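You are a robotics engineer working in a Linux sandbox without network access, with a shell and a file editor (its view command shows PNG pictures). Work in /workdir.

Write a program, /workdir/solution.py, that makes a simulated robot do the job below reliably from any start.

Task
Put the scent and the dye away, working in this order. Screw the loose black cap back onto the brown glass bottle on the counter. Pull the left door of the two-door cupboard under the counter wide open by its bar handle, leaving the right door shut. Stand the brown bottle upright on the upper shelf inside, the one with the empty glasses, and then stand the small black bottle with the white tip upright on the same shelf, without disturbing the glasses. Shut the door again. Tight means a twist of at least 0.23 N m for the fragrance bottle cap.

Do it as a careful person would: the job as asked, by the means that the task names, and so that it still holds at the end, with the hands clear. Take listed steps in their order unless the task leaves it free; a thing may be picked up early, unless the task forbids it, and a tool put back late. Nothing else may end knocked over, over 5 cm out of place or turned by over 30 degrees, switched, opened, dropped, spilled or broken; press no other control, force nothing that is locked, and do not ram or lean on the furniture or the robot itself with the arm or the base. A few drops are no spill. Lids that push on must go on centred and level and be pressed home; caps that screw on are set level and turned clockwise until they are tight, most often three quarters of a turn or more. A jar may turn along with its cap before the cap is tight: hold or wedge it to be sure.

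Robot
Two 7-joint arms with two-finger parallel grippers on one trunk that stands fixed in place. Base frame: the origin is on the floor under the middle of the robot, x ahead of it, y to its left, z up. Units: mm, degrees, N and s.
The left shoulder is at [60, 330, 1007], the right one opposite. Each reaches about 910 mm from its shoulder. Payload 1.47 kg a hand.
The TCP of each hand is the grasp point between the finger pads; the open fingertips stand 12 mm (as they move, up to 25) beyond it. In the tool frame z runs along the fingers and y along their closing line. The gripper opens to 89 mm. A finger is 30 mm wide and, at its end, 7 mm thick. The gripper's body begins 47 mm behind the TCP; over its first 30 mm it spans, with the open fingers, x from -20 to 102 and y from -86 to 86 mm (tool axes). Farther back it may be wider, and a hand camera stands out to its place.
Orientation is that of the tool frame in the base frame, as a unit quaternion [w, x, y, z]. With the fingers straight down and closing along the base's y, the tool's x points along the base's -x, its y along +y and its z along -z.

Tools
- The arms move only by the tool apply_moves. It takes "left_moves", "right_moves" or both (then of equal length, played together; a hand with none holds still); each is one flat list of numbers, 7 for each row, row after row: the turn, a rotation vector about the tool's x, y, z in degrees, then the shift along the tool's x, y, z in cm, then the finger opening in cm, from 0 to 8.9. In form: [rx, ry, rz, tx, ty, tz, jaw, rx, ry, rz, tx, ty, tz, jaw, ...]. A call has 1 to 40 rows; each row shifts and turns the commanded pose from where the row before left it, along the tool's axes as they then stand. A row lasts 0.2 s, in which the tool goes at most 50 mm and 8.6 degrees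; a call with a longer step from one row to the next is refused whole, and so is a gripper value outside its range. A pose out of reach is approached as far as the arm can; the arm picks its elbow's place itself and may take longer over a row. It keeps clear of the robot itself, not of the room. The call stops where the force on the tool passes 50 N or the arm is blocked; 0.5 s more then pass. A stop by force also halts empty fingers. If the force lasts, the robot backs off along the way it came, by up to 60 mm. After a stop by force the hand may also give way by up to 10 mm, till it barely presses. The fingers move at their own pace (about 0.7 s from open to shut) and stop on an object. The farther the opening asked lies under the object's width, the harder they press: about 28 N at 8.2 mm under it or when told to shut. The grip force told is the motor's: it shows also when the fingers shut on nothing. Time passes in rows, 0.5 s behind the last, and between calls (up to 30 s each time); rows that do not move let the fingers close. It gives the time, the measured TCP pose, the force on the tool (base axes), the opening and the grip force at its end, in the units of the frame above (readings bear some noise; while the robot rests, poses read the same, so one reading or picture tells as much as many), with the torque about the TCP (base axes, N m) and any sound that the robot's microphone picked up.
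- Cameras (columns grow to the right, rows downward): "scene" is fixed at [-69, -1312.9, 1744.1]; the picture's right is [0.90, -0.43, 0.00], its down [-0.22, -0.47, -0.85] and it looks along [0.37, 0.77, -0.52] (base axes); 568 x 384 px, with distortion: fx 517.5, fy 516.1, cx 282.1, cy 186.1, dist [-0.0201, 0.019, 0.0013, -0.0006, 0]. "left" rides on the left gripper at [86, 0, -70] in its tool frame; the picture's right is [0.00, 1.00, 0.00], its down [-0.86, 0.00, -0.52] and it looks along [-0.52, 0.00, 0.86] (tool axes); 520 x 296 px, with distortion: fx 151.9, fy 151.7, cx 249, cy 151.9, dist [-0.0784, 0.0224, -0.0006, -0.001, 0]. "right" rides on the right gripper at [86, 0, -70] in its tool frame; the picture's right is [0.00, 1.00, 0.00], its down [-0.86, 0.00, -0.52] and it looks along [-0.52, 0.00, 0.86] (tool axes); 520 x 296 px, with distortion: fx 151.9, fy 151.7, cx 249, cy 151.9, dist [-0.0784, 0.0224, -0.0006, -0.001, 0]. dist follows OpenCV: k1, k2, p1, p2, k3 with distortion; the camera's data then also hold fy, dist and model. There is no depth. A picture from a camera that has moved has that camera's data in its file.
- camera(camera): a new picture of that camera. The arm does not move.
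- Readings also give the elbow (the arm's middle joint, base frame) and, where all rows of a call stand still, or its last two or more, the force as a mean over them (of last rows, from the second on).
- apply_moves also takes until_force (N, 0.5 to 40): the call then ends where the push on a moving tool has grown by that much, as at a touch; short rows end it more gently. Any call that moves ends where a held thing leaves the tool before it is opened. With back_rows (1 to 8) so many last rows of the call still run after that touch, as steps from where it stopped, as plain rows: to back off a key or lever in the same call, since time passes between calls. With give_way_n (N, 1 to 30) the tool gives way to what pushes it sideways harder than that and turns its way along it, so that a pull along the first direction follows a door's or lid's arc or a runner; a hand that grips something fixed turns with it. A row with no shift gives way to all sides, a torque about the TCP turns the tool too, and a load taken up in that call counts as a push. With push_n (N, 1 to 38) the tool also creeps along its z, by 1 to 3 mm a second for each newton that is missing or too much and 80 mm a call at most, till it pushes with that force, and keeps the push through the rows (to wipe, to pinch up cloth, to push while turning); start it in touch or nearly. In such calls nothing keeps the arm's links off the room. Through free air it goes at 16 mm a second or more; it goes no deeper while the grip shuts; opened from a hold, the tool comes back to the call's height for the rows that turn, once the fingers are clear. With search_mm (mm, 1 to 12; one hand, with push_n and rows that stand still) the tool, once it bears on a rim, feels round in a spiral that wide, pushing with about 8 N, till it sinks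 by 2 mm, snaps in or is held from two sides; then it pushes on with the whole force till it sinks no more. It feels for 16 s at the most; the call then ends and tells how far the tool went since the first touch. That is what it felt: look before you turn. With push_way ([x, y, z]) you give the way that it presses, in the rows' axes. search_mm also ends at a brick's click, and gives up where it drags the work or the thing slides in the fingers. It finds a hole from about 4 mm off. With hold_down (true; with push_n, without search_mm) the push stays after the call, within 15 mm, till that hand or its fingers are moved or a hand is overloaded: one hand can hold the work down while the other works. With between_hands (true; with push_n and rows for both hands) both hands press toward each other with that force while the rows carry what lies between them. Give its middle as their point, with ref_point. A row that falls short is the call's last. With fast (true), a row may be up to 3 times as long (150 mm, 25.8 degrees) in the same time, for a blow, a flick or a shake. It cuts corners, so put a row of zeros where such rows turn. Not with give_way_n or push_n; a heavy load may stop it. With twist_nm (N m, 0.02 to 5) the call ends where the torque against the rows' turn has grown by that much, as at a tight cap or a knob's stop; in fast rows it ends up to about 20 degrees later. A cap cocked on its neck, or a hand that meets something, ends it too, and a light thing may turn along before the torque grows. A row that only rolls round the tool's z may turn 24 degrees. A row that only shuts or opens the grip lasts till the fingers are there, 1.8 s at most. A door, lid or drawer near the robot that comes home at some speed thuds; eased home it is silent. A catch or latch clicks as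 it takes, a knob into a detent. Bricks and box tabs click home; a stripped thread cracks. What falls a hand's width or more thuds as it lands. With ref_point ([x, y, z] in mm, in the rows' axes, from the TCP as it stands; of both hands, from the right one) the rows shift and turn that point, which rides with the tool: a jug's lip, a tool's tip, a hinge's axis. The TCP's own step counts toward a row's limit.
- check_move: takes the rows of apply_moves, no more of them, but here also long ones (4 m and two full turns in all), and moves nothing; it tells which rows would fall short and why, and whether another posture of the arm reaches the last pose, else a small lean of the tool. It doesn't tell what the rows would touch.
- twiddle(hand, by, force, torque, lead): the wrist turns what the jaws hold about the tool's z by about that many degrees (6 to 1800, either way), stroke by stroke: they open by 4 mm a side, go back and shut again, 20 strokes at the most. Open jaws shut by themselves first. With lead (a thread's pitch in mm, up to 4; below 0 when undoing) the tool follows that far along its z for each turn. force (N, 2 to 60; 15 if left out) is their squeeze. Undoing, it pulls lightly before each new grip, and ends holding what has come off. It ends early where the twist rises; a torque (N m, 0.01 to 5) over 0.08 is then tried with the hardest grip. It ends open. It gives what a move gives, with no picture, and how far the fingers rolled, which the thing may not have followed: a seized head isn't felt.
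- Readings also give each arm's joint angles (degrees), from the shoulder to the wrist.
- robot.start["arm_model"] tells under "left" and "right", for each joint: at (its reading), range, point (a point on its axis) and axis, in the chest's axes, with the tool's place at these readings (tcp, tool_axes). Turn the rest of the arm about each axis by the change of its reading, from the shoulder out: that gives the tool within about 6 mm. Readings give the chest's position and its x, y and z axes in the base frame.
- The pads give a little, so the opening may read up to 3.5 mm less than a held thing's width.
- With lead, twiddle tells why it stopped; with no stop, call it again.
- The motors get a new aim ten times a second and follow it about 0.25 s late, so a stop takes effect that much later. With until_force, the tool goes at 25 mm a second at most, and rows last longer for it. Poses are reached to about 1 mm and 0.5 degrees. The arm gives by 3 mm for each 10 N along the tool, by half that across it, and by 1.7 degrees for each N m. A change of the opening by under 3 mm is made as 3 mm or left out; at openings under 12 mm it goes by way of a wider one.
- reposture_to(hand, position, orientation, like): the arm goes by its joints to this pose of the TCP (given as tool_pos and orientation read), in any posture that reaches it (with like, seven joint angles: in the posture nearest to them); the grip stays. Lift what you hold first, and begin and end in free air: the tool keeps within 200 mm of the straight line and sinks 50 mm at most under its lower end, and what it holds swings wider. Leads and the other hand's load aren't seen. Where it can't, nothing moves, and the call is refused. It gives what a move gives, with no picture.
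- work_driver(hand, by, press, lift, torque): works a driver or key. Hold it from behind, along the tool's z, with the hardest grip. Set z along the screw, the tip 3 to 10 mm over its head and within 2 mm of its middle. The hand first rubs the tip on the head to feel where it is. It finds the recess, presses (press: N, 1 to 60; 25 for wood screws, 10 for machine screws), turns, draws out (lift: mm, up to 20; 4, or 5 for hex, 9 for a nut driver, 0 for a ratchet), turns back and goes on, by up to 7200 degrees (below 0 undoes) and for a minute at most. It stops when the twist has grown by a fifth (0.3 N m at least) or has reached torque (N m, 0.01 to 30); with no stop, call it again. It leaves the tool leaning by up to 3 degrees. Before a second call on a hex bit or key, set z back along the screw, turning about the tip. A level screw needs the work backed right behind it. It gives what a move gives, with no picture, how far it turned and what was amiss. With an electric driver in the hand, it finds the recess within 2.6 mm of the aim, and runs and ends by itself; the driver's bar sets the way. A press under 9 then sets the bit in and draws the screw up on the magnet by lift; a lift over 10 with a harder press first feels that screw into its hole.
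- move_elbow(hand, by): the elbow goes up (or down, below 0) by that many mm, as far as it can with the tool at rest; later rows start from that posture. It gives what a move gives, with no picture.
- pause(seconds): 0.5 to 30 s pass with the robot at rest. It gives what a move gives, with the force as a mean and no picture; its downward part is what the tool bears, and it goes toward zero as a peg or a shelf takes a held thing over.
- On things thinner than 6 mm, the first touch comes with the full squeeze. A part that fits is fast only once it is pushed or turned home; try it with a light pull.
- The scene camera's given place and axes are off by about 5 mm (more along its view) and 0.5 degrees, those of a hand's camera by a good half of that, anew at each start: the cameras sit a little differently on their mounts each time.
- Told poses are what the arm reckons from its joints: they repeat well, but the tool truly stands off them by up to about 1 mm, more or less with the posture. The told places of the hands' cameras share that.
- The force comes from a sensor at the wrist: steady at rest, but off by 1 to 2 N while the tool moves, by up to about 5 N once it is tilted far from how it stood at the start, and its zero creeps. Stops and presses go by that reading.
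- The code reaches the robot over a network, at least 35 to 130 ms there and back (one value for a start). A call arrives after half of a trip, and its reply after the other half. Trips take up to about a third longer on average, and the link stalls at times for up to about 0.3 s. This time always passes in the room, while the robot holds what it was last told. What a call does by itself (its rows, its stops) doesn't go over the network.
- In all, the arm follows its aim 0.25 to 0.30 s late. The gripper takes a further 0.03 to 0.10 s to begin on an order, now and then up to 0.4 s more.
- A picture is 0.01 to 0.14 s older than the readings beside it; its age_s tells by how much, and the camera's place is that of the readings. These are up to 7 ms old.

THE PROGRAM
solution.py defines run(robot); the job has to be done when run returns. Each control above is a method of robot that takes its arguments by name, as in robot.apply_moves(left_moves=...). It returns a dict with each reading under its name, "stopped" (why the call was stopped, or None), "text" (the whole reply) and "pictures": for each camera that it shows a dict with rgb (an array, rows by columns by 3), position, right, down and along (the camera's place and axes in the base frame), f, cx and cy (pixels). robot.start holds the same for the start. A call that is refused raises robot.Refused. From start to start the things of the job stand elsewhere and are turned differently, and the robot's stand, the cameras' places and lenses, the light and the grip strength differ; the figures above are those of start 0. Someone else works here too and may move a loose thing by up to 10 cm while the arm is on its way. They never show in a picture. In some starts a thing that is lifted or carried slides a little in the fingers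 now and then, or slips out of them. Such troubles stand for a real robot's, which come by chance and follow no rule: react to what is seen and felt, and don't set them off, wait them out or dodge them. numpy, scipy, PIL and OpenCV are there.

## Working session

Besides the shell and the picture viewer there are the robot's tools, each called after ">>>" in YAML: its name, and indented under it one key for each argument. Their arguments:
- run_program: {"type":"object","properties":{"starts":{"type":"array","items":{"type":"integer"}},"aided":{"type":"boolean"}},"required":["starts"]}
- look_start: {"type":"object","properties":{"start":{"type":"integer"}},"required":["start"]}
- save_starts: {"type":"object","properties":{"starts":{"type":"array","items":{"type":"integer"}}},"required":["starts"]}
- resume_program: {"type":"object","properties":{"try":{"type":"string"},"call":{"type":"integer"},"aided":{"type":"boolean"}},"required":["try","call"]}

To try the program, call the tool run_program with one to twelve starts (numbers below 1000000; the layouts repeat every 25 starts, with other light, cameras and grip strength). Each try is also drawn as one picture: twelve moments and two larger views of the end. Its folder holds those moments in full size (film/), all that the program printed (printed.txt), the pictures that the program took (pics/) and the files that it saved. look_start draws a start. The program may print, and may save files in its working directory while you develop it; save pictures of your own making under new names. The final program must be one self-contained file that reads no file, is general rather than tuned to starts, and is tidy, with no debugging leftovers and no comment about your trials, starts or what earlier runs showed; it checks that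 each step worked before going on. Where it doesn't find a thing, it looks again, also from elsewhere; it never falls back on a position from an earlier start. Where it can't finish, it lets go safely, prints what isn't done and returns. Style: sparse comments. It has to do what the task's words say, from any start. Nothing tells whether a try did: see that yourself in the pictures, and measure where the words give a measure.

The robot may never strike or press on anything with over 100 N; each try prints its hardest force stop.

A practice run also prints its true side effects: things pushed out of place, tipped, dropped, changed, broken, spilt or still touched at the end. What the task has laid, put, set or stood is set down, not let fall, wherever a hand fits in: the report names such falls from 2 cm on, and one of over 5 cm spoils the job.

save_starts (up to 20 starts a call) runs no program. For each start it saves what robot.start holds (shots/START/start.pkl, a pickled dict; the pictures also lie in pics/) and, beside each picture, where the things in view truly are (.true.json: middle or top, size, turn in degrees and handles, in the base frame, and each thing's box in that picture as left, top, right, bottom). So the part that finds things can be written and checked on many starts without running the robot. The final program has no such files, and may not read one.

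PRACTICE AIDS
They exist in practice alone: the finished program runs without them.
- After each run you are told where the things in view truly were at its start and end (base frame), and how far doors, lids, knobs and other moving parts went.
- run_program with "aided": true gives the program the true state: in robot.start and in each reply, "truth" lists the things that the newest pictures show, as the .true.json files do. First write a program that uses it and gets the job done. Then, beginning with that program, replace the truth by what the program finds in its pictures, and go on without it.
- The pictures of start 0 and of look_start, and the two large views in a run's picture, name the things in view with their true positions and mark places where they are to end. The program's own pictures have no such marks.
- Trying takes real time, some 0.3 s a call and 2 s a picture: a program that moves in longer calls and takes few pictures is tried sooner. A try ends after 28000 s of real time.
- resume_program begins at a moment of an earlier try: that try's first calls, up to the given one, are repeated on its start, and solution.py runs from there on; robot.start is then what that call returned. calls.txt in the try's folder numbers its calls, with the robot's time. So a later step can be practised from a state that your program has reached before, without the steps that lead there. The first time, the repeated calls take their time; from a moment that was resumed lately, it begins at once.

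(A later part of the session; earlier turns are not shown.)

```bash
cd /workdir; cat dev/src/e_work.py
```

```text
OTHER = {'left': 'right', 'right': 'left'}
JAW = {'bottle': 76., 'dye': 58., 'cap': 48.}
BAR_JAW = 42.
SIDE_PITCHES = (12, 20, 28, 36, 44)
HOVER = TOP + 165
Plan = namedtuple('Plan', 'cost hand tag path joints straight travel')


class NoWay(Trouble):
    """No clear way was found for the arm."""


def raised(pose, by):
    return pose[0] + by * UP, pose[1]


def backed(pose, by):
    return pose[0] - by * pose[1][:, 2], pose[1]


def chain(poses, counts):
    """The poses with so many steps from each to the next."""
    return poses[:1] + [pose for a, b, n in zip(poses, poses[1:], counts) for pose in between(a, b, n)]


def grasp(name, foot, yaw, pitch):
    R = aim(yaw, pitch)
    if name == 'cap':
        return foot + (3.5 + 15 * R[2, 0]) * UP - 24.5 * R[:, 2], R
    return foot + (SIZE[name][1] - 40 if pitch > 60 else .4 * SIZE[name][1]) * UP, R


def way_in(pose):
    """From above down to a grasp on the counter, in six poses."""
    before = backed(pose, 80)
    return chain([raised(before, max(HOVER - before[0][2], 30)), before, pose], (3, 2))


class Workplace:
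    """What is known of the room, and the ways of looking, reaching, taking and setting down in it."""

    def __init__(self, robot):
        self.body = Body(robot)
        self.cupboard, self.door, self.clutter = None, 0., []
        self.things, self.load = {}, dict.fromkeys(HANDS)
        self.loose = ['bottle', 'dye', 'cap']
        self.views = []

    def view(self, camera, pictures=None):
        pictures = pictures or self.body.robot.camera(camera=camera)['pictures']
        balls = []
        for hand in HANDS:
            p, R = self.body.pose(hand)
            space = Space(self.body.arms[hand], self.body.width(hand), [], load=self.load[hand])
            own = np.vstack([space.hand, [(0, y, -64, 24) for y in range(-40, 41, 10)]])
            balls += [space.balls(self.body.joints(hand))[:space.first_palm], np.c_[p + own[:, :3] @ R.T, own[:, 3]]]
        return View(pictures[camera], np.vstack(balls))

    def standing(self):
        held = [load.name for load in self.load.values() if load]
        return [name for name in self.loose if name not in held]

    def survey(self, pictures=None):
        """Find the counter and what stands on it with all cameras, from other places too where need be."""
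        views = [self.view(camera, pictures) for camera in ('scene', *HANDS)]
        for hand, ahead in ((None, 0), ('right', 420), ('left', 420), ('right', 600), ('left', 600)):
            if hand and self.cupboard:
                self.attempt(self.hover, hand, ahead)
            elif hand:
                self.body.rows(hand, [[0, 0, 15 if ahead < 500 else -15, 0, 0, 0]] * 2)
            if hand:
                views += [self.view(hand), self.view('scene')]
            self.cupboard = self.cupboard or find_cupboard(views)
            if self.cupboard:
                things = find_things(views, self.cupboard, self.standing())
                self.things.update(things)
                if len(things) == len(self.standing()):
                    break
        if not self.cupboard:
            raise Trouble('the counter was not found')
        if not self.views:
            self.views, self.clutter = views, find_clutter(views, self.cupboard, things)
        for name in set(self.standing()) - set(things):
            self.things.pop(name, None)

    def where(self, name):
        if name not in self.things:
            raise Trouble(f'the {name} was not found')
        return self.things[name]

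    def look(self, hand, wanted):
        """Update the things from a hand's camera; tells whether all still stand about where they were thought."""
        view, still = self.view(hand), True
        if view.at[2] > HOVER and not self.door:
            self.views.append(view)
        for name, fits in view.sightings(self.standing(), self.cupboard).items():
            old = self.things.get(name)
            fits = [foot for fit, foot in fits if fit > CHANCE_FIT[name] + .17 and np.linalg.norm(foot - view.at) < 520
                    and (old is None or np.linalg.norm(foot - old) < 135)]
            if fits:
                self.things[name] = fits[0]
                still &= old is not None and np.linalg.norm(fits[0] - old) < (14 if name == wanted else 22)
            elif name == wanted:
                raise Trouble(f'the {name} is not where it was')
        return still

    def space(self, hand, jaw, touch=(), load=None, door=None, roof=False, other=None):
        """The room as this arm meets it; its fingers may touch the things named."""
        blocks = self.cupboard.blocks(self.door if door is None else door) + self.clutter
        for name, foot in self.things.items():
            if not (load and load.name == name):
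                margin = 0 if name in touch else 5
                blocks += [block(foot, 0, (0, 0), (foot[2], foot[2] + z), r + margin, name in touch) for r, z in BULK[name]]
        if roof:
            blocks.append(self.cupboard.box(TOP_U, TOP_V, (TOP, TOP + 100)))
        if other is None:
            other = self.balls(OTHER[hand])
        return Space(self.body.arms[hand], jaw, blocks, other, load)

    def balls(self, hand):
        return Space(self.body.arms[hand], self.body.width(hand), [], load=self.load[hand]).balls(self.body.joints(hand))

    def plans(self, hand, candidates, spaces, travel):
        """Ranked plans for candidates of the form (extra cost, tag, tool path)."""
        if not candidates:
            return []
        extra, tags, paths = zip(*candidates)
        return [Plan(cost, hand, tags[i], paths[i], joints, straight, travel)
                for cost, i, joints, straight in options(spaces, paths, extra, self.body.joints(hand), travel)]

    def approach(self, plans, purpose):
        """Bring the hand to the beginning of the best plan that has a clear way to it."""
        plans = sorted(plans, key=lambda plan: plan.cost)
        for plan in plans[:3] + plans[3:40:9] + [plan for plan in plans if plan.straight][:1]:
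            if not plan.straight:
                way = route(plan.travel, self.body.joints(plan.hand), plan.joints[0])
                if way is None:
                    continue
                if not self.body.follow(plan.hand, way, plan.travel):
                    raise Trouble(f'the {plan.hand} arm took another posture than planned')
            self.go(plan.hand, plan.path[:1], 45)
            return plan
        raise NoWay(f'no way was found {purpose}')

    def go(self, hand, poses, step=30.):
        if self.body.move(hand, poses, step):
            raise Trouble(f"the {hand} hand was stopped ({self.body.now['stopped']})")

    def attempt(self, action, *arguments):
        try:
            action(*arguments)
            return True
        except Trouble as trouble:
            print(f'Trouble: {trouble}.')
            return False

    def hover(self, hand, ahead):
        """Hold the hand high, so far from its shoulder toward the counter."""
        shoulder, space = self.body.arms[hand].shoulder, self.space(hand, 89, roof=True)
        to = rot_z(bearing(self.cupboard.at(100, -280, 0) - shoulder))[:, 0]
        candidates = [(0, None, [(shoulder + ahead * to + 170 * UP, aim(bearing(to), pitch, roll))])
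                      for pitch in (60, 75) for roll in (0, 150, 180, 210)]
        self.body.jaw[hand] = 89.
        self.approach(self.plans(hand, candidates, [space], space), 'to look over the counter')

    def park(self, hand):
        """Put an idle hand out of the other's way."""
        shoulder = self.body.arms[hand].shoulder
        spot = shoulder + (250, np.sign(shoulder[1]) * 40, 240)
        if np.linalg.norm(self.body.pose(hand)[0] - spot) > 110:
            space = self.space(hand, self.body.jaw[hand], roof=True)
            candidates = [(abs(shift) / 200, None, [(spot + (0, shift, 0), aim(yaw, pitch, roll))]) for shift in (-70, 0, 70)
                          for yaw in (-40, 0, 40) for pitch in (50, 70, 90) for roll in range(0, 360, 90)]
            self.approach(self.plans(hand, candidates, [space], space), f'to park the {hand} hand')

    def grasp_plans(self, hand, name, pitches, extra=lambda yaw, pitch: 0):
        foot = self.where(name)
        toward = bearing(foot - self.body.arms[hand].shoulder)
        candidates = [(extra(toward + turn, pitch), (toward + turn, pitch), way_in(grasp(name, foot, toward + turn, pitch)))
                      for pitch in pitches for turn in (range(-180, 180, 10) if pitch == 90 else range(-80, 81, 10))]
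        spaces = [self.space(hand, JAW[name])] * 4 + [self.space(hand, JAW[name], [name])] * 2
        return self.plans(hand, candidates, spaces, self.space(hand, JAW[name], roof=True))

    def close_in(self, name, planner):
        """Go down to a thing by the best of the planner's plans, looking on the way; gives that plan."""
        for _ in range(4):
            foot, plans = self.where(name), planner()
            for hand in {plan.hand for plan in plans}:
                self.body.jaw[hand] = JAW[name]
            plan = self.approach(plans, f'to the {name}')
            if not self.look(plan.hand, name):
                continue
            if plan.path[5][1][2, 2] > -.8:
                self.go(plan.hand, [(p + self.things[name] - foot, R) for p, R in plan.path[3:4]])
                if not self.look(plan.hand, name):
                    self.go(plan.hand, plan.path[:1])
                    continue
            plan = plan._replace(path=[(p + self.things[name] - foot, R) for p, R in plan.path])
            self.go(plan.hand, plan.path[5:6], 22)
            return plan
        raise Trouble(f'the {name} kept moving')

    def shut_on(self, hand, name):
        width = self.body.grip(hand, 0)
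        if not -5 < width - 2 * SIZE[name][0] < 3:
            raise Trouble(f'the {name} was not gripped (opening {width} mm)')

    def lift(self, hand, name, by=30.):
        """Take the gripped thing as the hand's load and raise it."""
        p, R = self.body.pose(hand)
        self.load[hand] = Load(name, R.T @ (self.things.pop(name) - p) * (1, 0, 1), R.T @ UP)
        self.go(hand, [raised((p, R), by)], 15)
        self.still_held(hand)

    def still_held(self, hand):
        if self.body.width(hand) < 18:
            raise Trouble(f'the {self.load[hand].name} slipped out of the fingers')

    def take(self, name, planner):
        hand = self.close_in(name, planner).hand
        self.shut_on(hand, name)
        self.lift(hand, name)
        return hand

    def setting_plans(self, hand, load, R, spots, turns, shelf=False):
        """Plans to set a load, held upright at R, down at one of the spots (extra cost, foot), turned by one of turns."""
        candidates = []
        for extra, foot in spots:
            for turn in turns:
                down = foot - rot_z(turn) @ R @ load.foot, rot_z(turn) @ R
                if shelf:
                    entry = down[0] + 35 * UP - 230 * rot_z(bearing(down[1][:, 2]))[:, 0], down[1]
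                    path = chain([entry, raised(down, 28), down, backed(down, 70), raised(entry, 20)], (5, 1, 2, 4))
                else:
                    path = [raised(down, 28)] + way_in(down)[::-1]
                candidates.append((extra, foot, path))
        loaded, free = self.space(hand, 2 * SIZE[load.name][0], load=load), self.space(hand, JAW[load.name])
        return self.plans(hand, candidates, [loaded] * (6 if shelf else 1) + [free] * (7 if shelf else 6), loaded)

    def set_down(self, hand, plans):
        """Carry the hand's load to its place, lower it till it stands, let go and draw back."""
        name = self.load[hand].name
        plan = self.approach(plans, f'to set the {name} down')
        down = int(np.argmin([p[2] for p, _ in plan.path]))
        if down > 1:
            self.go(hand, [plan.path[down - 1]], 25)
        self.still_held(hand)
        self.body.move(hand, [raised(plan.path[down], -14)], 4, until_force=4.)
        self.still_held(hand)
        if not self.body.now['stopped']:
            raise Trouble(f'the {name} found no ground')
        sunk = self.body.pose(hand)[0] - plan.path[down][0]
        self.body.grip(hand, JAW[name])
        self.load[hand], self.things[name] = None, plan.tag
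        self.go(hand, [(plan.path[down + 2][0] + max(sunk[2], 0) * UP, plan.path[down][1]), plan.path[-1]], 30)

    def spots(self, name, merit):
        """The best free places on the counter as (cost, foot); merit gives the cost of places for the purpose."""
        feet = self.cupboard.at(np.arange(TOP_U[0] + 45, 200, 15.)[:, None], np.arange(-690, 200, 20.), TOP).reshape(-1, 3)
        cost = merit(feet) + self.crowding(name, feet)
        best = []
        for i in np.argsort(cost):
            if len(best) < 8 and all(np.linalg.norm(feet[i] - foot) > 35 for _, foot in best):
                best.append((cost[i], feet[i]))
        return best

    def crowding(self, name, feet):
        others = [post(foot, *SIZE[other]) for other, foot in self.things.items() if other != name]
        room = distance_to(feet + 5 * UP, others + self.clutter + [self.cupboard.box((588, 600), TOP_V, (0, 2000))])
        return 3 * ramp(room, 135, 60) + 20 * (room < 50) + ramp(self.cupboard.local(feet)[:, 0] - TOP_U[0], 65, 15)

    def reach_of(self, hand, feet):
        return np.linalg.norm((feet - self.body.arms[hand].shoulder)[..., :2], axis=-1)

    def put_on_counter(self, hand, merit):
        load = self.load[hand]
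        self.set_down(hand, self.setting_plans(hand, load, self.body.pose(hand)[1], self.spots(load.name, merit),
                                               range(-60, 61, 10)))

    def fetch(self, name, merit):
        """Bring a thing to a better place on the counter, with whichever hand can."""
        spot = self.spots(name, merit)[0][1]
        hands = [hand for hand in HANDS if max(self.reach_of(hand, np.array([spot, self.where(name)]))) < 890]
        pitches = (90, 76, 62) if name == 'cap' else (*SIDE_PITCHES, 90)

        def fitting(hand):
            far = self.reach_of(hand, spot)
            return lambda yaw, pitch: 5 * (far > 910 - 2.6 * pitch) + (name == 'cap') * (90 - pitch) / 50

        hand = self.take(name, lambda: [plan for hand in hands for plan in self.grasp_plans(hand, name, pitches, fitting(hand))])
        self.put_on_counter(hand, merit)
        return hand
```

```bash
cd /workdir; cat dev/src/f_job.py
```

```text
RIM, SEATED, CAP_GRIP = 100., 90., 115.  # above the bottle's foot: the cap's lower edge on the rim and in the neck; the TCP
TWIST, STROKE, THREAD = .33, 70., 280.


def rolled(pose, by):
    return pose[0], pose[1] @ rot_z(by)


class Job(Workplace):
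    """The steps of the task; each raises Trouble where it cannot be sure that it worked."""

    def __init__(self, robot):
        super().__init__(robot)
        self.screwer, self.handles_seen = None, False

    def centring_plans(self, hand, name):
        """Plans to grip a thing from above twice, the second time crosswise."""
        candidates = []
        for yaw in range(0, 360, 15):
            for turn in (-90, 90):
                pose = grasp(name, self.where(name), yaw, 90)
                last = rolled(pose, turn)
                candidates.append((0, turn, way_in(pose) + chain([pose, last, raised(last, HOVER - pose[0][2])], (6, 2))[1:]))
        spaces = [self.space(hand, JAW[name])] * 4 + [self.space(hand, JAW[name], [name])] * 10
        return self.plans(hand, candidates, spaces, self.space(hand, JAW[name], roof=True))

    def centre(self, hand, name):
        """Push a thing onto the tool's axis with two crosswise grips, which tells its place exactly; ends gripping."""
        plan = self.close_in(name, lambda: self.centring_plans(hand, name))
        self.shut_on(hand, name)
        first = self.body.pose(hand)
        self.body.grip(hand, JAW[name])
        self.roll(hand, plan.tag)
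        self.shut_on(hand, name)
        second = self.body.pose(hand)
        across = np.array([first[1][:2, 1], second[1][:2, 1]])
        self.things[name] = np.r_[np.linalg.solve(across, (across * [first[0][:2], second[0][:2]]).sum(1)), TOP]

    def roll(self, hand, by, pace=22., **feel):
        count = int(np.ceil(abs(by) / pace))
        stopped = self.body.rows(hand, [[0, 0, by / count, 0, 0, 0]] * count, **feel)
        if stopped and not feel:
            raise Trouble(f'the {hand} hand was stopped ({stopped})')
        return stopped

    def let_go_upward(self, hand, jaw, height):
        self.body.grip(hand, jaw)
        p, R = self.body.pose(hand)
        self.go(hand, [(np.r_[p[:2], height], R)])

    def arrange(self):
        """Bring bottle and cap to where the screwing hand can work on them from above."""
        hand = self.screwer
        helper, bottle, cap = OTHER[hand], self.where('bottle'), self.where('cap')

        def for_bottle(feet):
            near, far = self.reach_of(hand, feet), self.reach_of(helper, feet)
            return (6 * ramp(near, 630, 680) + 3 * ramp(near, 480, 380) + 2.5 * ramp(far, 800, 870) + far / 1000
                    + np.linalg.norm(feet - bottle, axis=-1) / 800)

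        def for_cap(feet):
            return 6 * ramp(self.reach_of(hand, feet), 640, 710) + np.linalg.norm(feet - cap, axis=-1) / 400

        self.park(helper)
        at_edge = not self.cupboard.bears(bottle, 30)
        if at_edge or for_bottle(bottle) > self.spots('bottle', for_bottle)[0][0] + 1.2 or not self.centring_plans(hand, 'bottle'):
            self.fetch('bottle', for_bottle)
        self.park(helper)
        if not self.centring_plans(hand, 'cap'):
            self.fetch('cap', for_cap)
        self.park(helper)

    def start_cap(self):
        """Set the cap level on the neck and turn it in as far as the loose bottle stays put."""
        hand = self.screwer = min(HANDS, key=lambda hand: self.reach_of(hand, self.where('cap')))
        self.arrange()
        self.centre(hand, 'bottle')
        self.let_go_upward(hand, JAW['bottle'], HOVER)
        foot = self.things['bottle']
        self.centre(hand, 'cap')
        held = self.body.pose(hand)[1].T @ (self.things['cap'] - self.body.pose(hand)[0])
        self.lift(hand, 'cap', RIM + 30)
        self.things['bottle'] = foot

        def on_neck(R, height):
            return foot + height * UP - R @ held, R

        candidates = [(0, None, [on_neck(aim(yaw, 90), RIM + 30)] + [on_neck(aim(yaw - turn, 90), SEATED)
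                                                                     for turn in np.linspace(0, THREAD, 11)])
                      for yaw in range(0, 360, 15)]
        spaces = [self.space(hand, 28, ['bottle'])] * 12
        R = self.approach(self.plans(hand, candidates, spaces, self.space(hand, 28, load=self.load[hand])), 'to the neck').path[0][1]
        self.look(hand, 'bottle')
        if np.linalg.norm(self.things['bottle'] - foot) > 9:
            raise Trouble('the bottle has been moved')
        self.things['bottle'] = foot
        for _ in range(3):
            if np.linalg.norm(self.body.pose(hand)[0] - on_neck(R, RIM + 5)[0]) > .35:
                self.go(hand, [on_neck(R, RIM + 5)], 15)
        self.still_held(hand)
        touched = self.body.shift(hand, -21 * UP, 3, until_force=4.)
        height = (self.body.pose(hand)[0] + R @ held - foot)[2]
        if not touched or height > SEATED + 2.5:
            self.go(hand, [on_neck(R, RIM + 30)])
            raise Trouble('the cap did not sink onto the neck')
        self.roll(hand, THREAD, 14, push_n=9.)
        self.load[hand] = None
        self.loose.remove('cap')
        self.things['bottle'] = np.r_[self.body.pose(hand)[0][:2], TOP]
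        self.let_go_upward(hand, JAW['cap'], HOVER + 10)

    def holding_plans(self, hand, foot, other, grips):
        """Plans to hold the bottle at foot from the side, under the other hand."""
        candidates = []
        for yaw, pitch, height in grips:
            pose = foot + height * UP, aim(yaw, pitch)
            candidates.append((0, (yaw, pitch, height), chain([raised(backed(pose, 170), 110), backed(pose, 110), pose], (3, 3))))
        spaces = [self.space(hand, JAW['bottle'], ['bottle'], other=other)] * 7
        return self.plans(hand, candidates, spaces, self.space(hand, JAW['bottle'], roof=True, other=other))

    def meeting(self, foot, load=None):
        """A grip for the helping hand on the bottle at foot, and plans for the screwing hand's strokes beside it."""
        hand, helper = self.screwer, OTHER[self.screwer]
        arm, top = self.body.arms[hand], foot + CAP_GRIP * UP
        bare = Space(arm, 0, [])
        over = arm.solve(self.body.joints(hand), top, self.body.pose(hand)[1], 10)[0]
        toward = bearing(foot - self.body.arms[helper].shoulder)
        grips = [(toward + turn, pitch, height) for turn in range(-70, 71, 10) for pitch in (3, 8, 13, 18) for height in (32, 42)]
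        tried = set()
        for hold in self.holding_plans(helper, foot, bare.balls(over)[:bare.first_palm], grips):
            if hold.tag not in tried and len(tried) < 8:
                tried.add(hold.tag)
                other = Space(self.body.arms[helper], JAW['bottle'], []).balls(hold.joints[-1])
                candidates = [(0, None, [(top + 50 * UP * (not load), aim(yaw, 90))] +
                               [(top, aim(yaw - turn, 90)) for turn in np.linspace(0, STROKE, 6)])
                              for yaw in hold.tag[0] + STROKE / 2 + np.arange(-30, 31, 15)]
                strokes = self.plans(hand, candidates, [self.space(hand, 38, ['bottle'], other=other)] * 7,
                                     self.space(hand, JAW['cap'], load=load))
                if strokes:
                    return hold.tag, strokes
        return None, []

    def tighten_cap(self):
        """Hold the bottle with the other hand and turn the cap tight; out of that hand's reach, bring it nearer."""
        hand, helper = self.screwer, OTHER[self.screwer]
        foot = home = self.where('bottle')
        grip, strokes = self.meeting(foot)
        if grip:
            self.body.jaw[hand] = 38.
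            self.go(hand, self.approach(strokes, 'to the cap').path[1:2])
        else:
            self.lift_by_cap(hand)
            shoulder = self.body.arms[helper].shoulder
            for distance in (840, 790, 720, 640):
                foot = np.r_[(shoulder + (home - shoulder) * min(distance / self.reach_of(helper, home), 1))[:2], TOP + 30]
                grip, strokes = self.meeting(foot, self.load[hand])
                if grip:
                    break
            self.approach(strokes, 'to the other hand')
        self.body.jaw[helper] = JAW['bottle']
        hold = self.approach(self.holding_plans(helper, foot, self.balls(hand), [grip]), 'to hold the bottle')
        self.go(helper, hold.path[3::3], 25)
        self.shut_on(helper, 'bottle')
        try:
            self.turn_tight(hand)
        finally:
            self.body.grip(helper, JAW['bottle'])
            self.go(helper, hold.path[3::-3])
            if self.load[hand]:
                self.put_on_counter(hand, lambda feet: np.linalg.norm(feet - home, axis=-1) / 100)
            else:
                self.let_go_upward(hand, 38, HOVER + 10)

    def lift_by_cap(self, hand):
        top = self.where('bottle') + CAP_GRIP * UP
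        candidates = [(0, None, chain([(top + 55 * UP, aim(yaw, 90)), (top, aim(yaw, 90))], (1,))) for yaw in range(0, 360, 15)]
        self.body.jaw[hand] = JAW['cap']
        space = self.space(hand, JAW['cap'], ['bottle'])
        self.go(hand, self.approach(self.plans(hand, candidates, [space] * 2, space), 'to the cap').path[1:])
        self.shut_on(hand, 'cap')
        self.lift(hand, 'bottle')

    def turn_tight(self, hand):
        """Turn stroke by stroke till the twist is there; ends gripping the cap."""
        for _ in range(8):
            self.shut_on(hand, 'cap')
            start = self.body.pose(hand)[1]
            stopped = self.roll(hand, STROKE, 5, twist_nm=TWIST)
            if stopped and 'torque' in stopped:
                return
            self.body.grip(hand, 38)
            self.roll(hand, np.degrees(turn_between(self.body.pose(hand)[1], start) @ start[:, 2]))
        self.shut_on(hand, 'cap')
        raise Trouble('the cap does not get tight')

    def bar_pose(self, door, hold):
        z, skew, follow, shut_pitch, open_pitch, roll = hold
        R = aim(self.cupboard.yaw + skew - follow * door, shut_pitch + (open_pitch - shut_pitch) * ramp(door, 5, 45), roll)
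        return self.cupboard.at(BAR_U, BAR_V, z, door) - 6 * R[:, 2], R

    def door_plans(self, hand, end):
        """Plans to take the door by its bar from where it stands to the angle end."""
        holds = [(819, skew, 1, first, last, roll) for skew in (-10, 0, 10) for first in (30, 42)
                 for last in (45, 60, 75, 88) for roll in (0, 180)]
        holds += [(765, skew, follow, first, last, roll) for skew in (-30, -15, 0, 15, 30) for follow in (.3, .6, 1)
                  for first, last in ((20, 20), (40, 40), (40, 52)) for roll in (0, 180)]
        angles = np.linspace(self.door, end, 10)
        candidates = []
        for hold in holds:
            arc = [self.bar_pose(angle, hold) for angle in angles]
            candidates.append((0, hold, between(backed(arc[0], 165), arc[0], 3) + arc[1:] + between(arc[-1], backed(arc[-1], 110), 2)))
        spaces = [self.space(hand, BAR_JAW, door=angle) for angle in (self.door, self.door, *angles, end, end)]
        return self.plans(hand, candidates, spaces, self.space(hand, BAR_JAW, roof=True))

    def swing(self, goal, enough):
        """Take the door to the goal angle, in several grips where one does not reach."""
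        for _ in range(5):
            if abs(self.door - goal) <= enough:
                return
            hands = sorted(HANDS, key=lambda hand: self.reach_of(hand, self.cupboard.at(BAR_U, BAR_V, 0, min(self.door, goal))))
            plans = []
            for share in (1, .93, .75, .55, .35):
                for hand in hands:
                    if not plans:
                        self.park(OTHER[hand])
                        end = self.door + (goal - self.door) * share
                        plans = self.door_plans(hand, end)
            if plans:
                self.body.jaw[plans[0].hand] = BAR_JAW
            plan = self.approach(plans, 'to the door')
            if self.handles_seen or self.see_handles(plan.hand):
                self.pull(plan.hand, plan.tag, end)
        raise Trouble('the door did not get there')

    def see_handles(self, hand):
        """Place the cupboard exactly by its handles; tells whether they were about where thought."""
        seen = find_handles(self.view(hand), self.cupboard)
        if seen is None:
            raise Trouble('the handles were not seen')
        shift, self.cupboard = np.linalg.norm(seen.hinge - self.cupboard.hinge), seen
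        self.handles_seen = shift < 12
        return self.handles_seen

    def door_at(self, hand):
        p, R = self.body.pose(hand)
        return (bearing((BAR_U, BAR_V)) - bearing(self.cupboard.local(p + 6 * R[:, 2])) + 90) % 360 - 90

    def pull(self, hand, hold, end):
        """Grip the bar and take it round the hinge, whose place is mended by the pull felt along the door."""
        self.go(hand, [backed(self.bar_pose(self.door, hold), 110), self.bar_pose(self.door, hold)], 25)
        rest = self.body.force(hand)
        self.body.grip(hand, 0)
        for angle in np.linspace(self.door, max(end, 4), int(abs(end - self.door) / 15) + 2)[1:]:
            if not 7 < self.body.width(hand) < 17:
                raise Trouble('the bar is not in the fingers')
            outward = self.cupboard.at(BAR_U, BAR_V, 0, self.door) - self.cupboard.hinge
            outward /= np.linalg.norm(outward)
            self.cupboard.hinge += outward * .13 * ((self.body.force(hand) - rest) @ outward)
            try:
                self.go(hand, [self.bar_pose(a, hold) for a in np.linspace(self.door, angle, 6)[1:]])
            finally:
                self.door = self.door_at(hand)
        if end == 0:
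            closed = self.body.move(hand, [self.bar_pose(a, hold) for a in (2, 0, -2.5)], 4, until_force=10.)
            self.door = self.door_at(hand)
            if closed and self.door < 1.3:
                self.door = 0.
        self.body.grip(hand, BAR_JAW)
        self.go(hand, [backed(self.body.pose(hand), 110)])

    def open_door(self):
        if not self.handles_seen:
            self.cupboard = find_cupboard(self.views) or self.cupboard
        self.swing(min(self.cupboard.widest(8), 88), 7)

    def shut_door(self):
        self.swing(0, 0)

    def shelving_plans(self, hand, load, R):
        sides = (-140, -180, -220, -260, -300)
        spots = [(.3 * (load.name == 'bottle') * (2 - abs(i - 2)) + (u < 90) * .2, self.cupboard.at(u, v, SHELF))
                 for i, v in enumerate(sides) for u in (80, 115)]
        return self.setting_plans(hand, load, R, spots, self.cupboard.yaw - bearing(R[:, 2]) + np.arange(-45, 46, 9), True)

    def stow(self, name):
        """Stand a thing on the upper shelf."""
        costs = {}
        for hand in sorted(HANDS, key=lambda hand: self.reach_of(hand, self.cupboard.at(0, -DOOR_WIDTH, 0))):
            if not costs:
                self.park(OTHER[hand])
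                for pitch in SIDE_PITCHES:
                    p, R = grasp(name, np.zeros(3), 0, pitch)
                    plans = self.shelving_plans(hand, Load(name, -R.T @ p, R.T @ UP), R)
                    if plans:
                        costs[pitch], shelver = plans[0].cost, hand
        if not costs:
            raise NoWay('no way was found onto the shelf')

        def planner():
            return self.grasp_plans(shelver, name, costs, lambda yaw, pitch: costs[pitch])

        if not planner():
            self.fetch(name, lambda feet: np.abs(self.reach_of(shelver, feet) - 680) / 60)
            self.park(OTHER[shelver])
        self.take(name, planner)
        self.set_down(shelver, self.shelving_plans(shelver, self.load[shelver], self.body.pose(shelver)[1]))
        self.loose.remove(name)

    def withdraw(self, hand):
        """Open an empty hand and draw it back into free air."""
        if self.body.jaw[hand] < 30:
            self.body.grip(hand, min(self.body.width(hand) + 25, 89))
        space, pose = self.space(hand, self.body.jaw[hand], list(self.things)), self.body.pose(hand)
        if self.space(hand, self.body.jaw[hand], roof=True).gaps(self.body.joints(hand)).min() < 15:
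            back, level = backed(pose, 75), pose[1][:, 2] * (1, 1, 0)
            ends = [raised(back, max(HOVER - back[0][2], 20)), (back[0] - 170 * level, back[1]), backed(pose, 120)]
            end = max(ends, key=lambda end: space.hand_gap(*map(np.array, zip(*between(back, end, 6)))).min() + end[0][2] / 20)
            self.go(hand, [back, end], 20)

    def clear_hands(self):
        """Put down what the hands hold and draw them back."""
        for hand in sorted(HANDS, key=lambda hand: self.load[hand] is not None):
            if self.load[hand] and self.body.width(hand) > 18:
                self.put_on_counter(hand, lambda feet: np.linalg.norm(feet - self.body.pose(hand)[0], axis=-1) / 200
                                    + 6 * ramp(self.reach_of(hand, feet), 650, 720))
            self.load[hand] = None
            self.withdraw(hand)

    def recover(self):
        self.clear_hands()
        self.survey()


def run(robot):
    job = Job(robot)
    steps = [('finding the things', lambda: job.survey(robot.start['pictures'])),
             ('setting the cap on', job.start_cap), ('tightening the cap', job.tighten_cap),
             ('opening the door', job.open_door), ('shelving the brown bottle', lambda: job.stow('bottle')),
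             ('shelving the dye', lambda: job.stow('dye')), ('shutting the door', job.shut_door)]
    for number, (_, step) in enumerate(steps):
        for tries_left in (3, 2, 1, 0):
            if job.attempt(step):
                break
            if not tries_left or not job.cupboard:
                if job.cupboard:
                    job.attempt(job.clear_hands)
                print('Not done: ' + ', '.join(name for name, _ in steps[number:]) + '.')
                return
            job.attempt(job.recover)
    print('Done.')
```

```bash
cd /workdir; cat dev/mock.py dev/off.py dev/mk.sh; cut -c1-200 dev/dbg.py
```

```text
exec(open('dev/off.py').read())
import types, traceback, os
class Refused(Exception): pass
class Mock:
    """kinematic stand-in: least-norm arms, things attach to shut fingers"""
    Refused=Refused
    def __init__(s,start,jitter=0):
        s.d,s.cup,s.th,s.arms=layout(start); s.start=s.d
        rng=np.random.default_rng(start+1000*jitter)
        if jitter:
            for n in s.th:
                for k in range(50):
                    f=s.th[n]+np.r_[rng.uniform(-1,1,2)*80,0]
                    if s.cup.bears(f,22) and all(np.linalg.norm(f-g)>62 for m,g in s.th.items() if m!=n) and s.cup.local(f)[0]<340: s.th[n]=f; break
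        s.q={h:np.radians(s.d[h+'_joint angles']) for h in HANDS}; s.w={h:89. for h in HANDS}; s.held={h:None for h in HANDS}
        s.t=0; s.n=0; s.door=0; s.pics=0; s.notes=[]; s.capped=False; s.rep=0; s.maxdoor=0; s.gap=(99,0); s.lean=0
    def reply(s,stopped=None):
        r={'stopped':stopped,'text':'','time_s':round(s.t,1)}; s.n+=1
        for h in HANDS:
            (p,),(R,)=s.arms[h].poses(s.q[h]); x,y,z,w=Rotation.from_matrix(R).as_quat()
            r.update({h+'_tool_pos':p.round(1).tolist(),h+'_orientation':[w,x,y,z],h+'_joint angles':np.degrees(s.q[h]).round(1).tolist(),h+'_gripper_width':s.w[h],h+'_force':[0,0,0],h+'_wrist_torque':[0,0,0],h+'_grip_force':0})
        return r
    def carry(s,h):
        (p,),(R,)=s.arms[h].poses(s.q[h])
        g=Space(s.arms[h],s.w[h],s.cup.blocks(s.door),Space(s.arms[OTHER[h]],s.w[OTHER[h]],[]).balls(s.q[OTHER[h]])).gaps(s.q[h])[0]
        s.gap=min(s.gap,(round(float(g[:2].min()),1),s.n,int(g[:2].argmin())))
        if s.held[h] and s.held[h][0]=='bar':
            s.door=(bearing((BAR_U, BAR_V)) - bearing(s.cup.local(p + 6 * R[:, 2])) + 90) % 360 - 90; s.maxdoor=max(s.maxdoor,s.door)
        elif s.held[h]:
            s.th[s.held[h][0]]=p+R@s.held[h][1]; s.lean=max(s.lean,np.degrees(np.arccos(min(1,(R@s.held[h][2])[2]))))
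    def apply_moves(s,left_moves=None,right_moves=None,until_force=None,twist_nm=None,push_n=None):
        h='left' if left_moves else 'right'; rows=np.reshape(left_moves or right_moves,(-1,7)); a=s.arms[h]
        (p,),(R,)=a.poses(s.q[h]); s.t+=.6; stop=None
        for r in rows:
            roll=not r[[0,1,3,4,5]].any()
            assert np.linalg.norm(r[3:6])<=5 and np.linalg.norm(r[:3])<=(24 if roll else 8.6) and 0<=r[6]<=8.9,r
            p=p+R@r[3:6]*10; R=R@Rotation.from_rotvec(r[:3],degrees=True).as_matrix(); s.t+=.2
            q,miss=a.solve(s.q[h],p,R,6); s.q[h]=q[0]
            if miss[0]>3: s.notes.append(f'short{s.n}')
            if r[6]==0 and not s.held[h] and s.w[h]>0:
                s.t+=.5; s.w[h]=0
                for n,f in s.th.items():
                    if np.linalg.norm((p+24*R[:,2]*(n=='cap')-f)[:2])<14 and -5<p[2]-f[2]<125:
                        s.w[h]=28. if p[2]-f[2]>105 else 2*SIZE[n][0]-1; s.held[h]=(n,R.T@(f-p),R.T@UP)
                if np.linalg.norm((p+6*R[:,2]-s.cup.at(BAR_U,BAR_V,0,s.door))[:2])<10 and p[2]<840: s.w[h]=11.6; s.held[h]=('bar',)
            elif r[6]>0: s.held[h]=None; s.w[h]=r[6]*10
            s.carry(h)
            if until_force and s.held[h]:
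                n=s.held[h][0]
                if n=='bar': hit=s.door<.3
                else:
                    f=s.th[n]; hit=f[2]<(SHELF if f[2]<700 else TOP+90 if n=='cap' and np.linalg.norm((f-s.th['bottle'])[:2])<8 else TOP)+1
                if hit: stop='force'; break
        if push_n: s.th.pop('cap'); s.held[h]=None; s.capped=True
        if twist_nm: stop='torque'
        return s.reply(stop)
    def reposture_to(s,hand,position,orientation,like):
        s.q[hand]=np.radians(like); s.t+=1.1; s.rep+=1; s.carry(hand); return s.reply()
    def pause(s,seconds): s.t+=seconds; return s.reply()
def survey(self,pictures=None):
    m=self.body.robot
    if not self.cupboard:
        V=start_views(m.d,m.arms); self.cupboard=Cupboard(*m.cup.hinge[:2],m.cup.yaw)
        self.clutter=[b for b in find_clutter(V,m.cup,layout(m.s)[2]) if distance_to(np.array(list(m.th.values()))+5*UP,[b]).min()>25]
    self.things.update({n:m.th[n].copy() for n in self.standing()})
def look(self,hand,wanted): self.body.robot.pics+=1; return True
def see(self,hand): self.body.robot.pics+=1; self.handles_seen=True; return True
Job.survey,Job.look,Job.see_handles=survey,look,see
find_cupboard=lambda v:None
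_att=Job.attempt; _app=Job.approach; _fetch=Job.fetch
def attempt(self,action,*a):
    m=self.body.robot; t=m.t; r=_att(self,action,*a); m.notes.append(f'[{m.t-t:.0f}]'); return r
def approach(self,plans,purpose):
    m=self.body.robot; t=m.t; p=_app(self,plans,purpose)
    if VERB: print(f'   {p.hand} {purpose} n{len(plans)} cost {p.cost:.1f} straight {p.straight} dt {m.t-t:.0f} tag {np.round(p.tag) if p.tag is not None else ""} q {np.degrees(p.joints[0]).round()} #{m.n}')
    if p.cost>4: m.notes.append(f'{purpose}:{p.cost:.1f}')
    return p
def fetch(self,name,merit):
    h=_fetch(self,name,merit); self.body.robot.notes.append(f'fetch-{name}-{h[0]}'); return h
Job.attempt,Job.approach,Job.fetch=attempt,approach,fetch
VERB=os.environ.get('V'); JIT=int(os.environ.get('J',0))
for st in map(int,sys.argv[1:]):
    m=Mock(st,JIT); m.s=st; t=time.time()
    import io,contextlib
    buf=io.StringIO()
    try:
        with contextlib.redirect_stdout(sys.stdout if VERB else buf): run(m)
    except Exception: traceback.print_exc()
    print(st,buf.getvalue().replace('\n',' '),f'sim {m.t:.0f} calls {m.n} rep {m.rep} pics {m.pics} door {m.maxdoor:.0f} gap {m.gap} lean {m.lean:.0f} cpu {time.time()-t:.0f}',*m.notes[:22],flush=True)
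import pickle, json, time, sys, glob
for f in sorted(glob.glob('dev/src/[a-z]_*.py')): exec(open(f).read())
np.set_printoptions(precision=1,suppress=True,linewidth=200)
def layout(s):
    d=pickle.load(open(f'shots/{s}/start.pkl','rb')); T={}
    for c in ['scene','right','left']:
        for t in json.load(open(f'shots/{s}/pics/000_{c}.true.json'))['things']: T.setdefault(t['name'],t)
    door=T['left wax counter cupboard door']; piv=np.array(door['pivot']); h=np.array(door['handles'][0])
    yaw=round((bearing(h-piv)-bearing([BAR_U,BAR_V])+180)%360-180)
    cup=Cupboard(piv[0],piv[1],yaw)
    th={'bottle':np.r_[T['lemon fragrance bottle']['centre'][:2],TOP],'dye':np.r_[T['dye bottle']['centre'][:2],TOP],'cap':cup.at(87,-399,TOP)}
    arms={h:Arm(d['arm_model'][h],np.array(d['chest position'])) for h in HANDS}
    return d,cup,th,arms

def start_views(d,arms):
    balls=np.vstack([Space(arms[h],d[h+'_gripper_width'],[]).balls(np.radians(d[h+'_joint angles'])) for h in HANDS])
    for h in HANDS:
        p,R=arms[h].poses(np.radians(d[h+'_joint angles'])); balls=np.vstack([balls]+[[*(p[0]+R[0]@(0,y,-64)),24] for y in range(-40,41,10)])
    return [View(d['pictures'][c],balls) for c in ('scene','left','right')]
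#!/bin/bash
# usage: mk.sh [extra files]
cd /workdir; cat dev/src/*.py "$@" > solution.py; python3 -m py_compile solution.py && wc -l solution.py


import pickle, time
np.set_printoptions(precision=1, suppress=True, linewidth=220)
def extra_text(r): return [l for l in r['text'].split('\n') if l and not l.startswith(('left_','right_','chest','time_s','right joints','left joints'))]
_call = Body.call
def _logged(self, tool, **k):
    t = time.time()
    self.n = getattr(self, 'n', 0) + 1
    try:
        out = _call(self, tool, **k)
    except Trouble as e:
        print('   #', self.n, tool, 'REFUSED', e); raise
    r = self.now
    h = k.get('hand') or ('left' if 'left_moves' in k else 'right' if 'right_moves' in k else getattr(self, 'lasthand', 'right'))
    self.lasthand = h
    kk = {a: b for a, b in k.items() if a not in ('left_moves', 'right_moves', 'hand', 'position', 'orientation', 'like')}
    n = len(k.get(h + '_moves', [])) // 7
    dev = ' dev %.1f' % np.abs(np.array(k['like']) - r[h + '_joint angles']).max() if 'like' in k else ''
    if VERBOSE: print(f"   #{self.n} t{r['time_s']} {tool[:6]} {h[0]}{n or ''} {kk or ''}{dev} p{r[h+'_tool_pos']} F{r[h+'_force']} T{r[h+'_wrist_torque']} w{r[h+'_gripper_width']}/{r[h+'_grip_force']
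    return out
Body.call = _logged
VERBOSE = True
def truth(b, cam='scene', key='fragr'):
    b.n = getattr(b, 'n', 0) + 1
    r = b.robot.camera(camera=cam)
    print('   truth', [(t['name'][:5] + t['name'][-3:], t['centre'], t.get('yaw'), t.get('tilt')) for t in r.get('truth', []) if key in t['name']])
    return {t['name']: t for t in r.get('truth', [])}
def reach(b, hand, paths, blocks, jaw, extra=0, load=None, route_blocks=None):
    other = 'left' if hand == 'right' else 'right'
    ob = Space(b.arms[other], b.width(other), blocks).balls(b.joints(other))
    sp = Space(b.arms[hand], jaw, blocks, ob, load)
    t = time.time()
    opts = options([sp] * len(paths[0]), paths, extra, b.joints(hand))
    print('options', len(opts), time.time() - t)
    sp = Space(b.arms[hand], jaw, blocks + (route_blocks or []), ob, load)
    for c, i, Q in opts[:5]:
        t = time.time(); way = route(sp, b.joints(hand), Q[0])
        print('cost', c, i, np.degrees(Q[0]), 'route', None if way is None else len(way), time.time() - t)
        if way is not None:
            if load is None: b.grip(hand, jaw)
            print('follow', b.follow(hand, way, sp), np.degrees(b.joints(hand)))
            return i
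def settle(b, h, pose, n=2):
    for k in range(n):
        if np.linalg.norm(b.pose(h)[0] - pose[0]) > .15: b.move(h, [pose], 20)
def meet(a, c):
    A = np.array([a[1][:2, 1], c[1][:2, 1]])
    return np.linalg.solve(A, [A[0] @ a[0][:2], A[1] @ c[0][:2]])
MODEL = {'left': {'at': [51.9, -19.96, -15.7, 94.14, -5.48, 105.12, -144.34], 'range': [[-175.0, 175.0], [-116.0, 118.0], [-175.0, 175.0], [-3.0, 181.0], [-175.0, 175.0], [-95.0, 178.0], [-175.0, 175.
def resumed(robot):
    if 'arm_model' not in robot.start: robot.start['arm_model'] = MODEL
    return Body(robot)
```

```bash
cd /workdir; export OMP_NUM_THREADS=1 OPENBLAS_NUM_THREADS=1; V=1 python3 -m cProfile -o /tmp/p.out dev/mock.py 4; python3 -c "
import pstats; pstats.Stats('/tmp/p.out').sort_stats('cumulative').print_stats(35)" | cut -c1-150
```

```text
   left to park the left hand n363 cost 0.2 straight True dt 2 tag  q [  37.  -36.  -22.   97.  -14.  117. -128.] #1
   right to the bottle n266 cost 1.6 straight True dt 2 tag 90 q [  43.   37.  -38.   51.   22.   97. -106.] #2
   right to the cap n258 cost 1.4 straight True dt 1 tag 90 q [ 39.  42. -50.  50.  31.  99. -43.] #10
   right to the neck n75 cost 0.8 straight True dt 5 tag  q [  47.   36.  -41.   57.   23.   94. -107.] #17
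   right to the cap n29 cost 1.7 straight True dt 4 tag  q [ 55.  46. -68.  53.  43. 102.  47.] #23
   left to hold the bottle n21 cost 2.0 straight True dt 3 tag [-76.  13.  42.] q [  46.    4.  -42.  117.   90.   69. -118.] #25
   left to park the left hand n388 cost 0.4 straight True dt 3 tag  q [  38.  -36.  -22.   96.  -15.  117. -117.] #34
   right to the door n104 cost 2.2 straight False dt 25 tag [819   0   1  30  88 180] q [  70.  -10.  -29.  157. -117.   44.  -36.] #44
   right to the bottle n368 cost 3.0 straight True dt 4 tag [-36.  44.] q [ 86.  17. -49.  97. -36.  64.  90.] #55
   right to set the bottle down n83 cost 1.8 straight False dt 20 tag [688.  89. 520.] q [ 30.  70.  13. 121.  16. -60. -13.] #69
   right to the dye n297 cost 3.3 straight False dt 14 tag [42. 44.] q [ 17.  20.  15.  95.  12.  21. -22.] #78
   right to set the dye down n152 cost 2.6 straight False dt 18 tag [688. -71. 520.] q [ 38.  72.  15. 120.  46. -64.  -3.] #89
Trouble: no way was found to the door.
   right to the door n139 cost 2.0 straight False dt 16 tag [819   0   1  42  88 180] q [ 71.  31.   5.  80.  -4.  71. -15.] #101
Done.
4  sim 225 calls 112 rep 16 pics 8 door 88 gap (-13.6, 93, 0) lean 7 cpu 233 [0] [38] [22] [43] [37] [45] [0] [6] [33]
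Fri Dec 25 09:43:12 2026    /tmp/p.out

         19753514 function calls (19718151 primitive calls) in 234.618 seconds

   Ordered by: cumulative time
   List reduced from 2789 to 35 due to restriction <35>

   ncalls  tottime  percall  cumtime  percall filename:lineno(function)
    536/1    0.070    0.000  234.623  234.623 {built-in method builtins.exec}
        1    0.000    0.000  234.623  234.623 dev/mock.py:1(<module>)
        1    0.000    0.000  233.136  233.136 <string>:336(run)
        9    0.000    0.000  233.127   25.903 dev/mock.py:71(attempt)
        9    0.001    0.000  233.127   25.903 <string>:151(attempt)
       14    0.001    0.000  199.651   14.261 dev/mock.py:73(approach)
       14    0.001    0.000  199.643   14.260 <string>:133(approach)
       24    9.328    0.389  193.615    8.067 <string>:79(route)
        2    0.005    0.003  133.451   66.725 <string>:287(stow)
    20342    2.179    0.000  129.258    0.006 <string>:87(clear)
    21952   23.728    0.001  127.479    0.006 <string>:261(gaps)
        2    0.000    0.000  102.996   51.498 <string>:242(set_down)
        1    0.000    0.000   89.671   89.671 <string>:341(<lambda>)
        3    0.008    0.003   89.504   29.835 <string>:217(swing)
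        2    0.000    0.000   81.685   40.842 <string>:278(shut_door)
    22298    9.763    0.000   75.021    0.003 <string>:241(outer_gaps)
    44601   53.706    0.001   59.740    0.001 <string>:103(distance_to)
        1    0.000    0.000   43.780   43.780 <string>:340(<lambda>)
    42972   27.325    0.001   30.769    0.001 <string>:179(frames)
       34    0.007    0.000   24.724    0.727 <string>:125(plans)
       34    0.126    0.004   24.711    0.727 <string>:28(options)
    22807    6.678    0.000   21.745    0.001 <string>:233(centres)
        4    0.000    0.000   18.736    4.684 <string>:186(close_in)
     1910    1.658    0.001   18.123    0.009 <string>:200(solve)
        2    0.001    0.001   16.287    8.143 <string>:221(take)
   860187   14.684    0.000   14.684    0.000 {method 'reduce' of 'numpy.ufunc' objects}
     8274    1.124    0.000   14.224    0.002 <string>:195(jacobian)
       78    0.126    0.002   13.411    0.172 <string>:13(drive)
       12    0.012    0.001   12.245    1.020 <string>:281(shelving_plans)
       12    0.056    0.005   12.222    1.019 <string>:227(setting_plans)
       49    0.020    0.000   10.582    0.216 <string>:45(tried)
```

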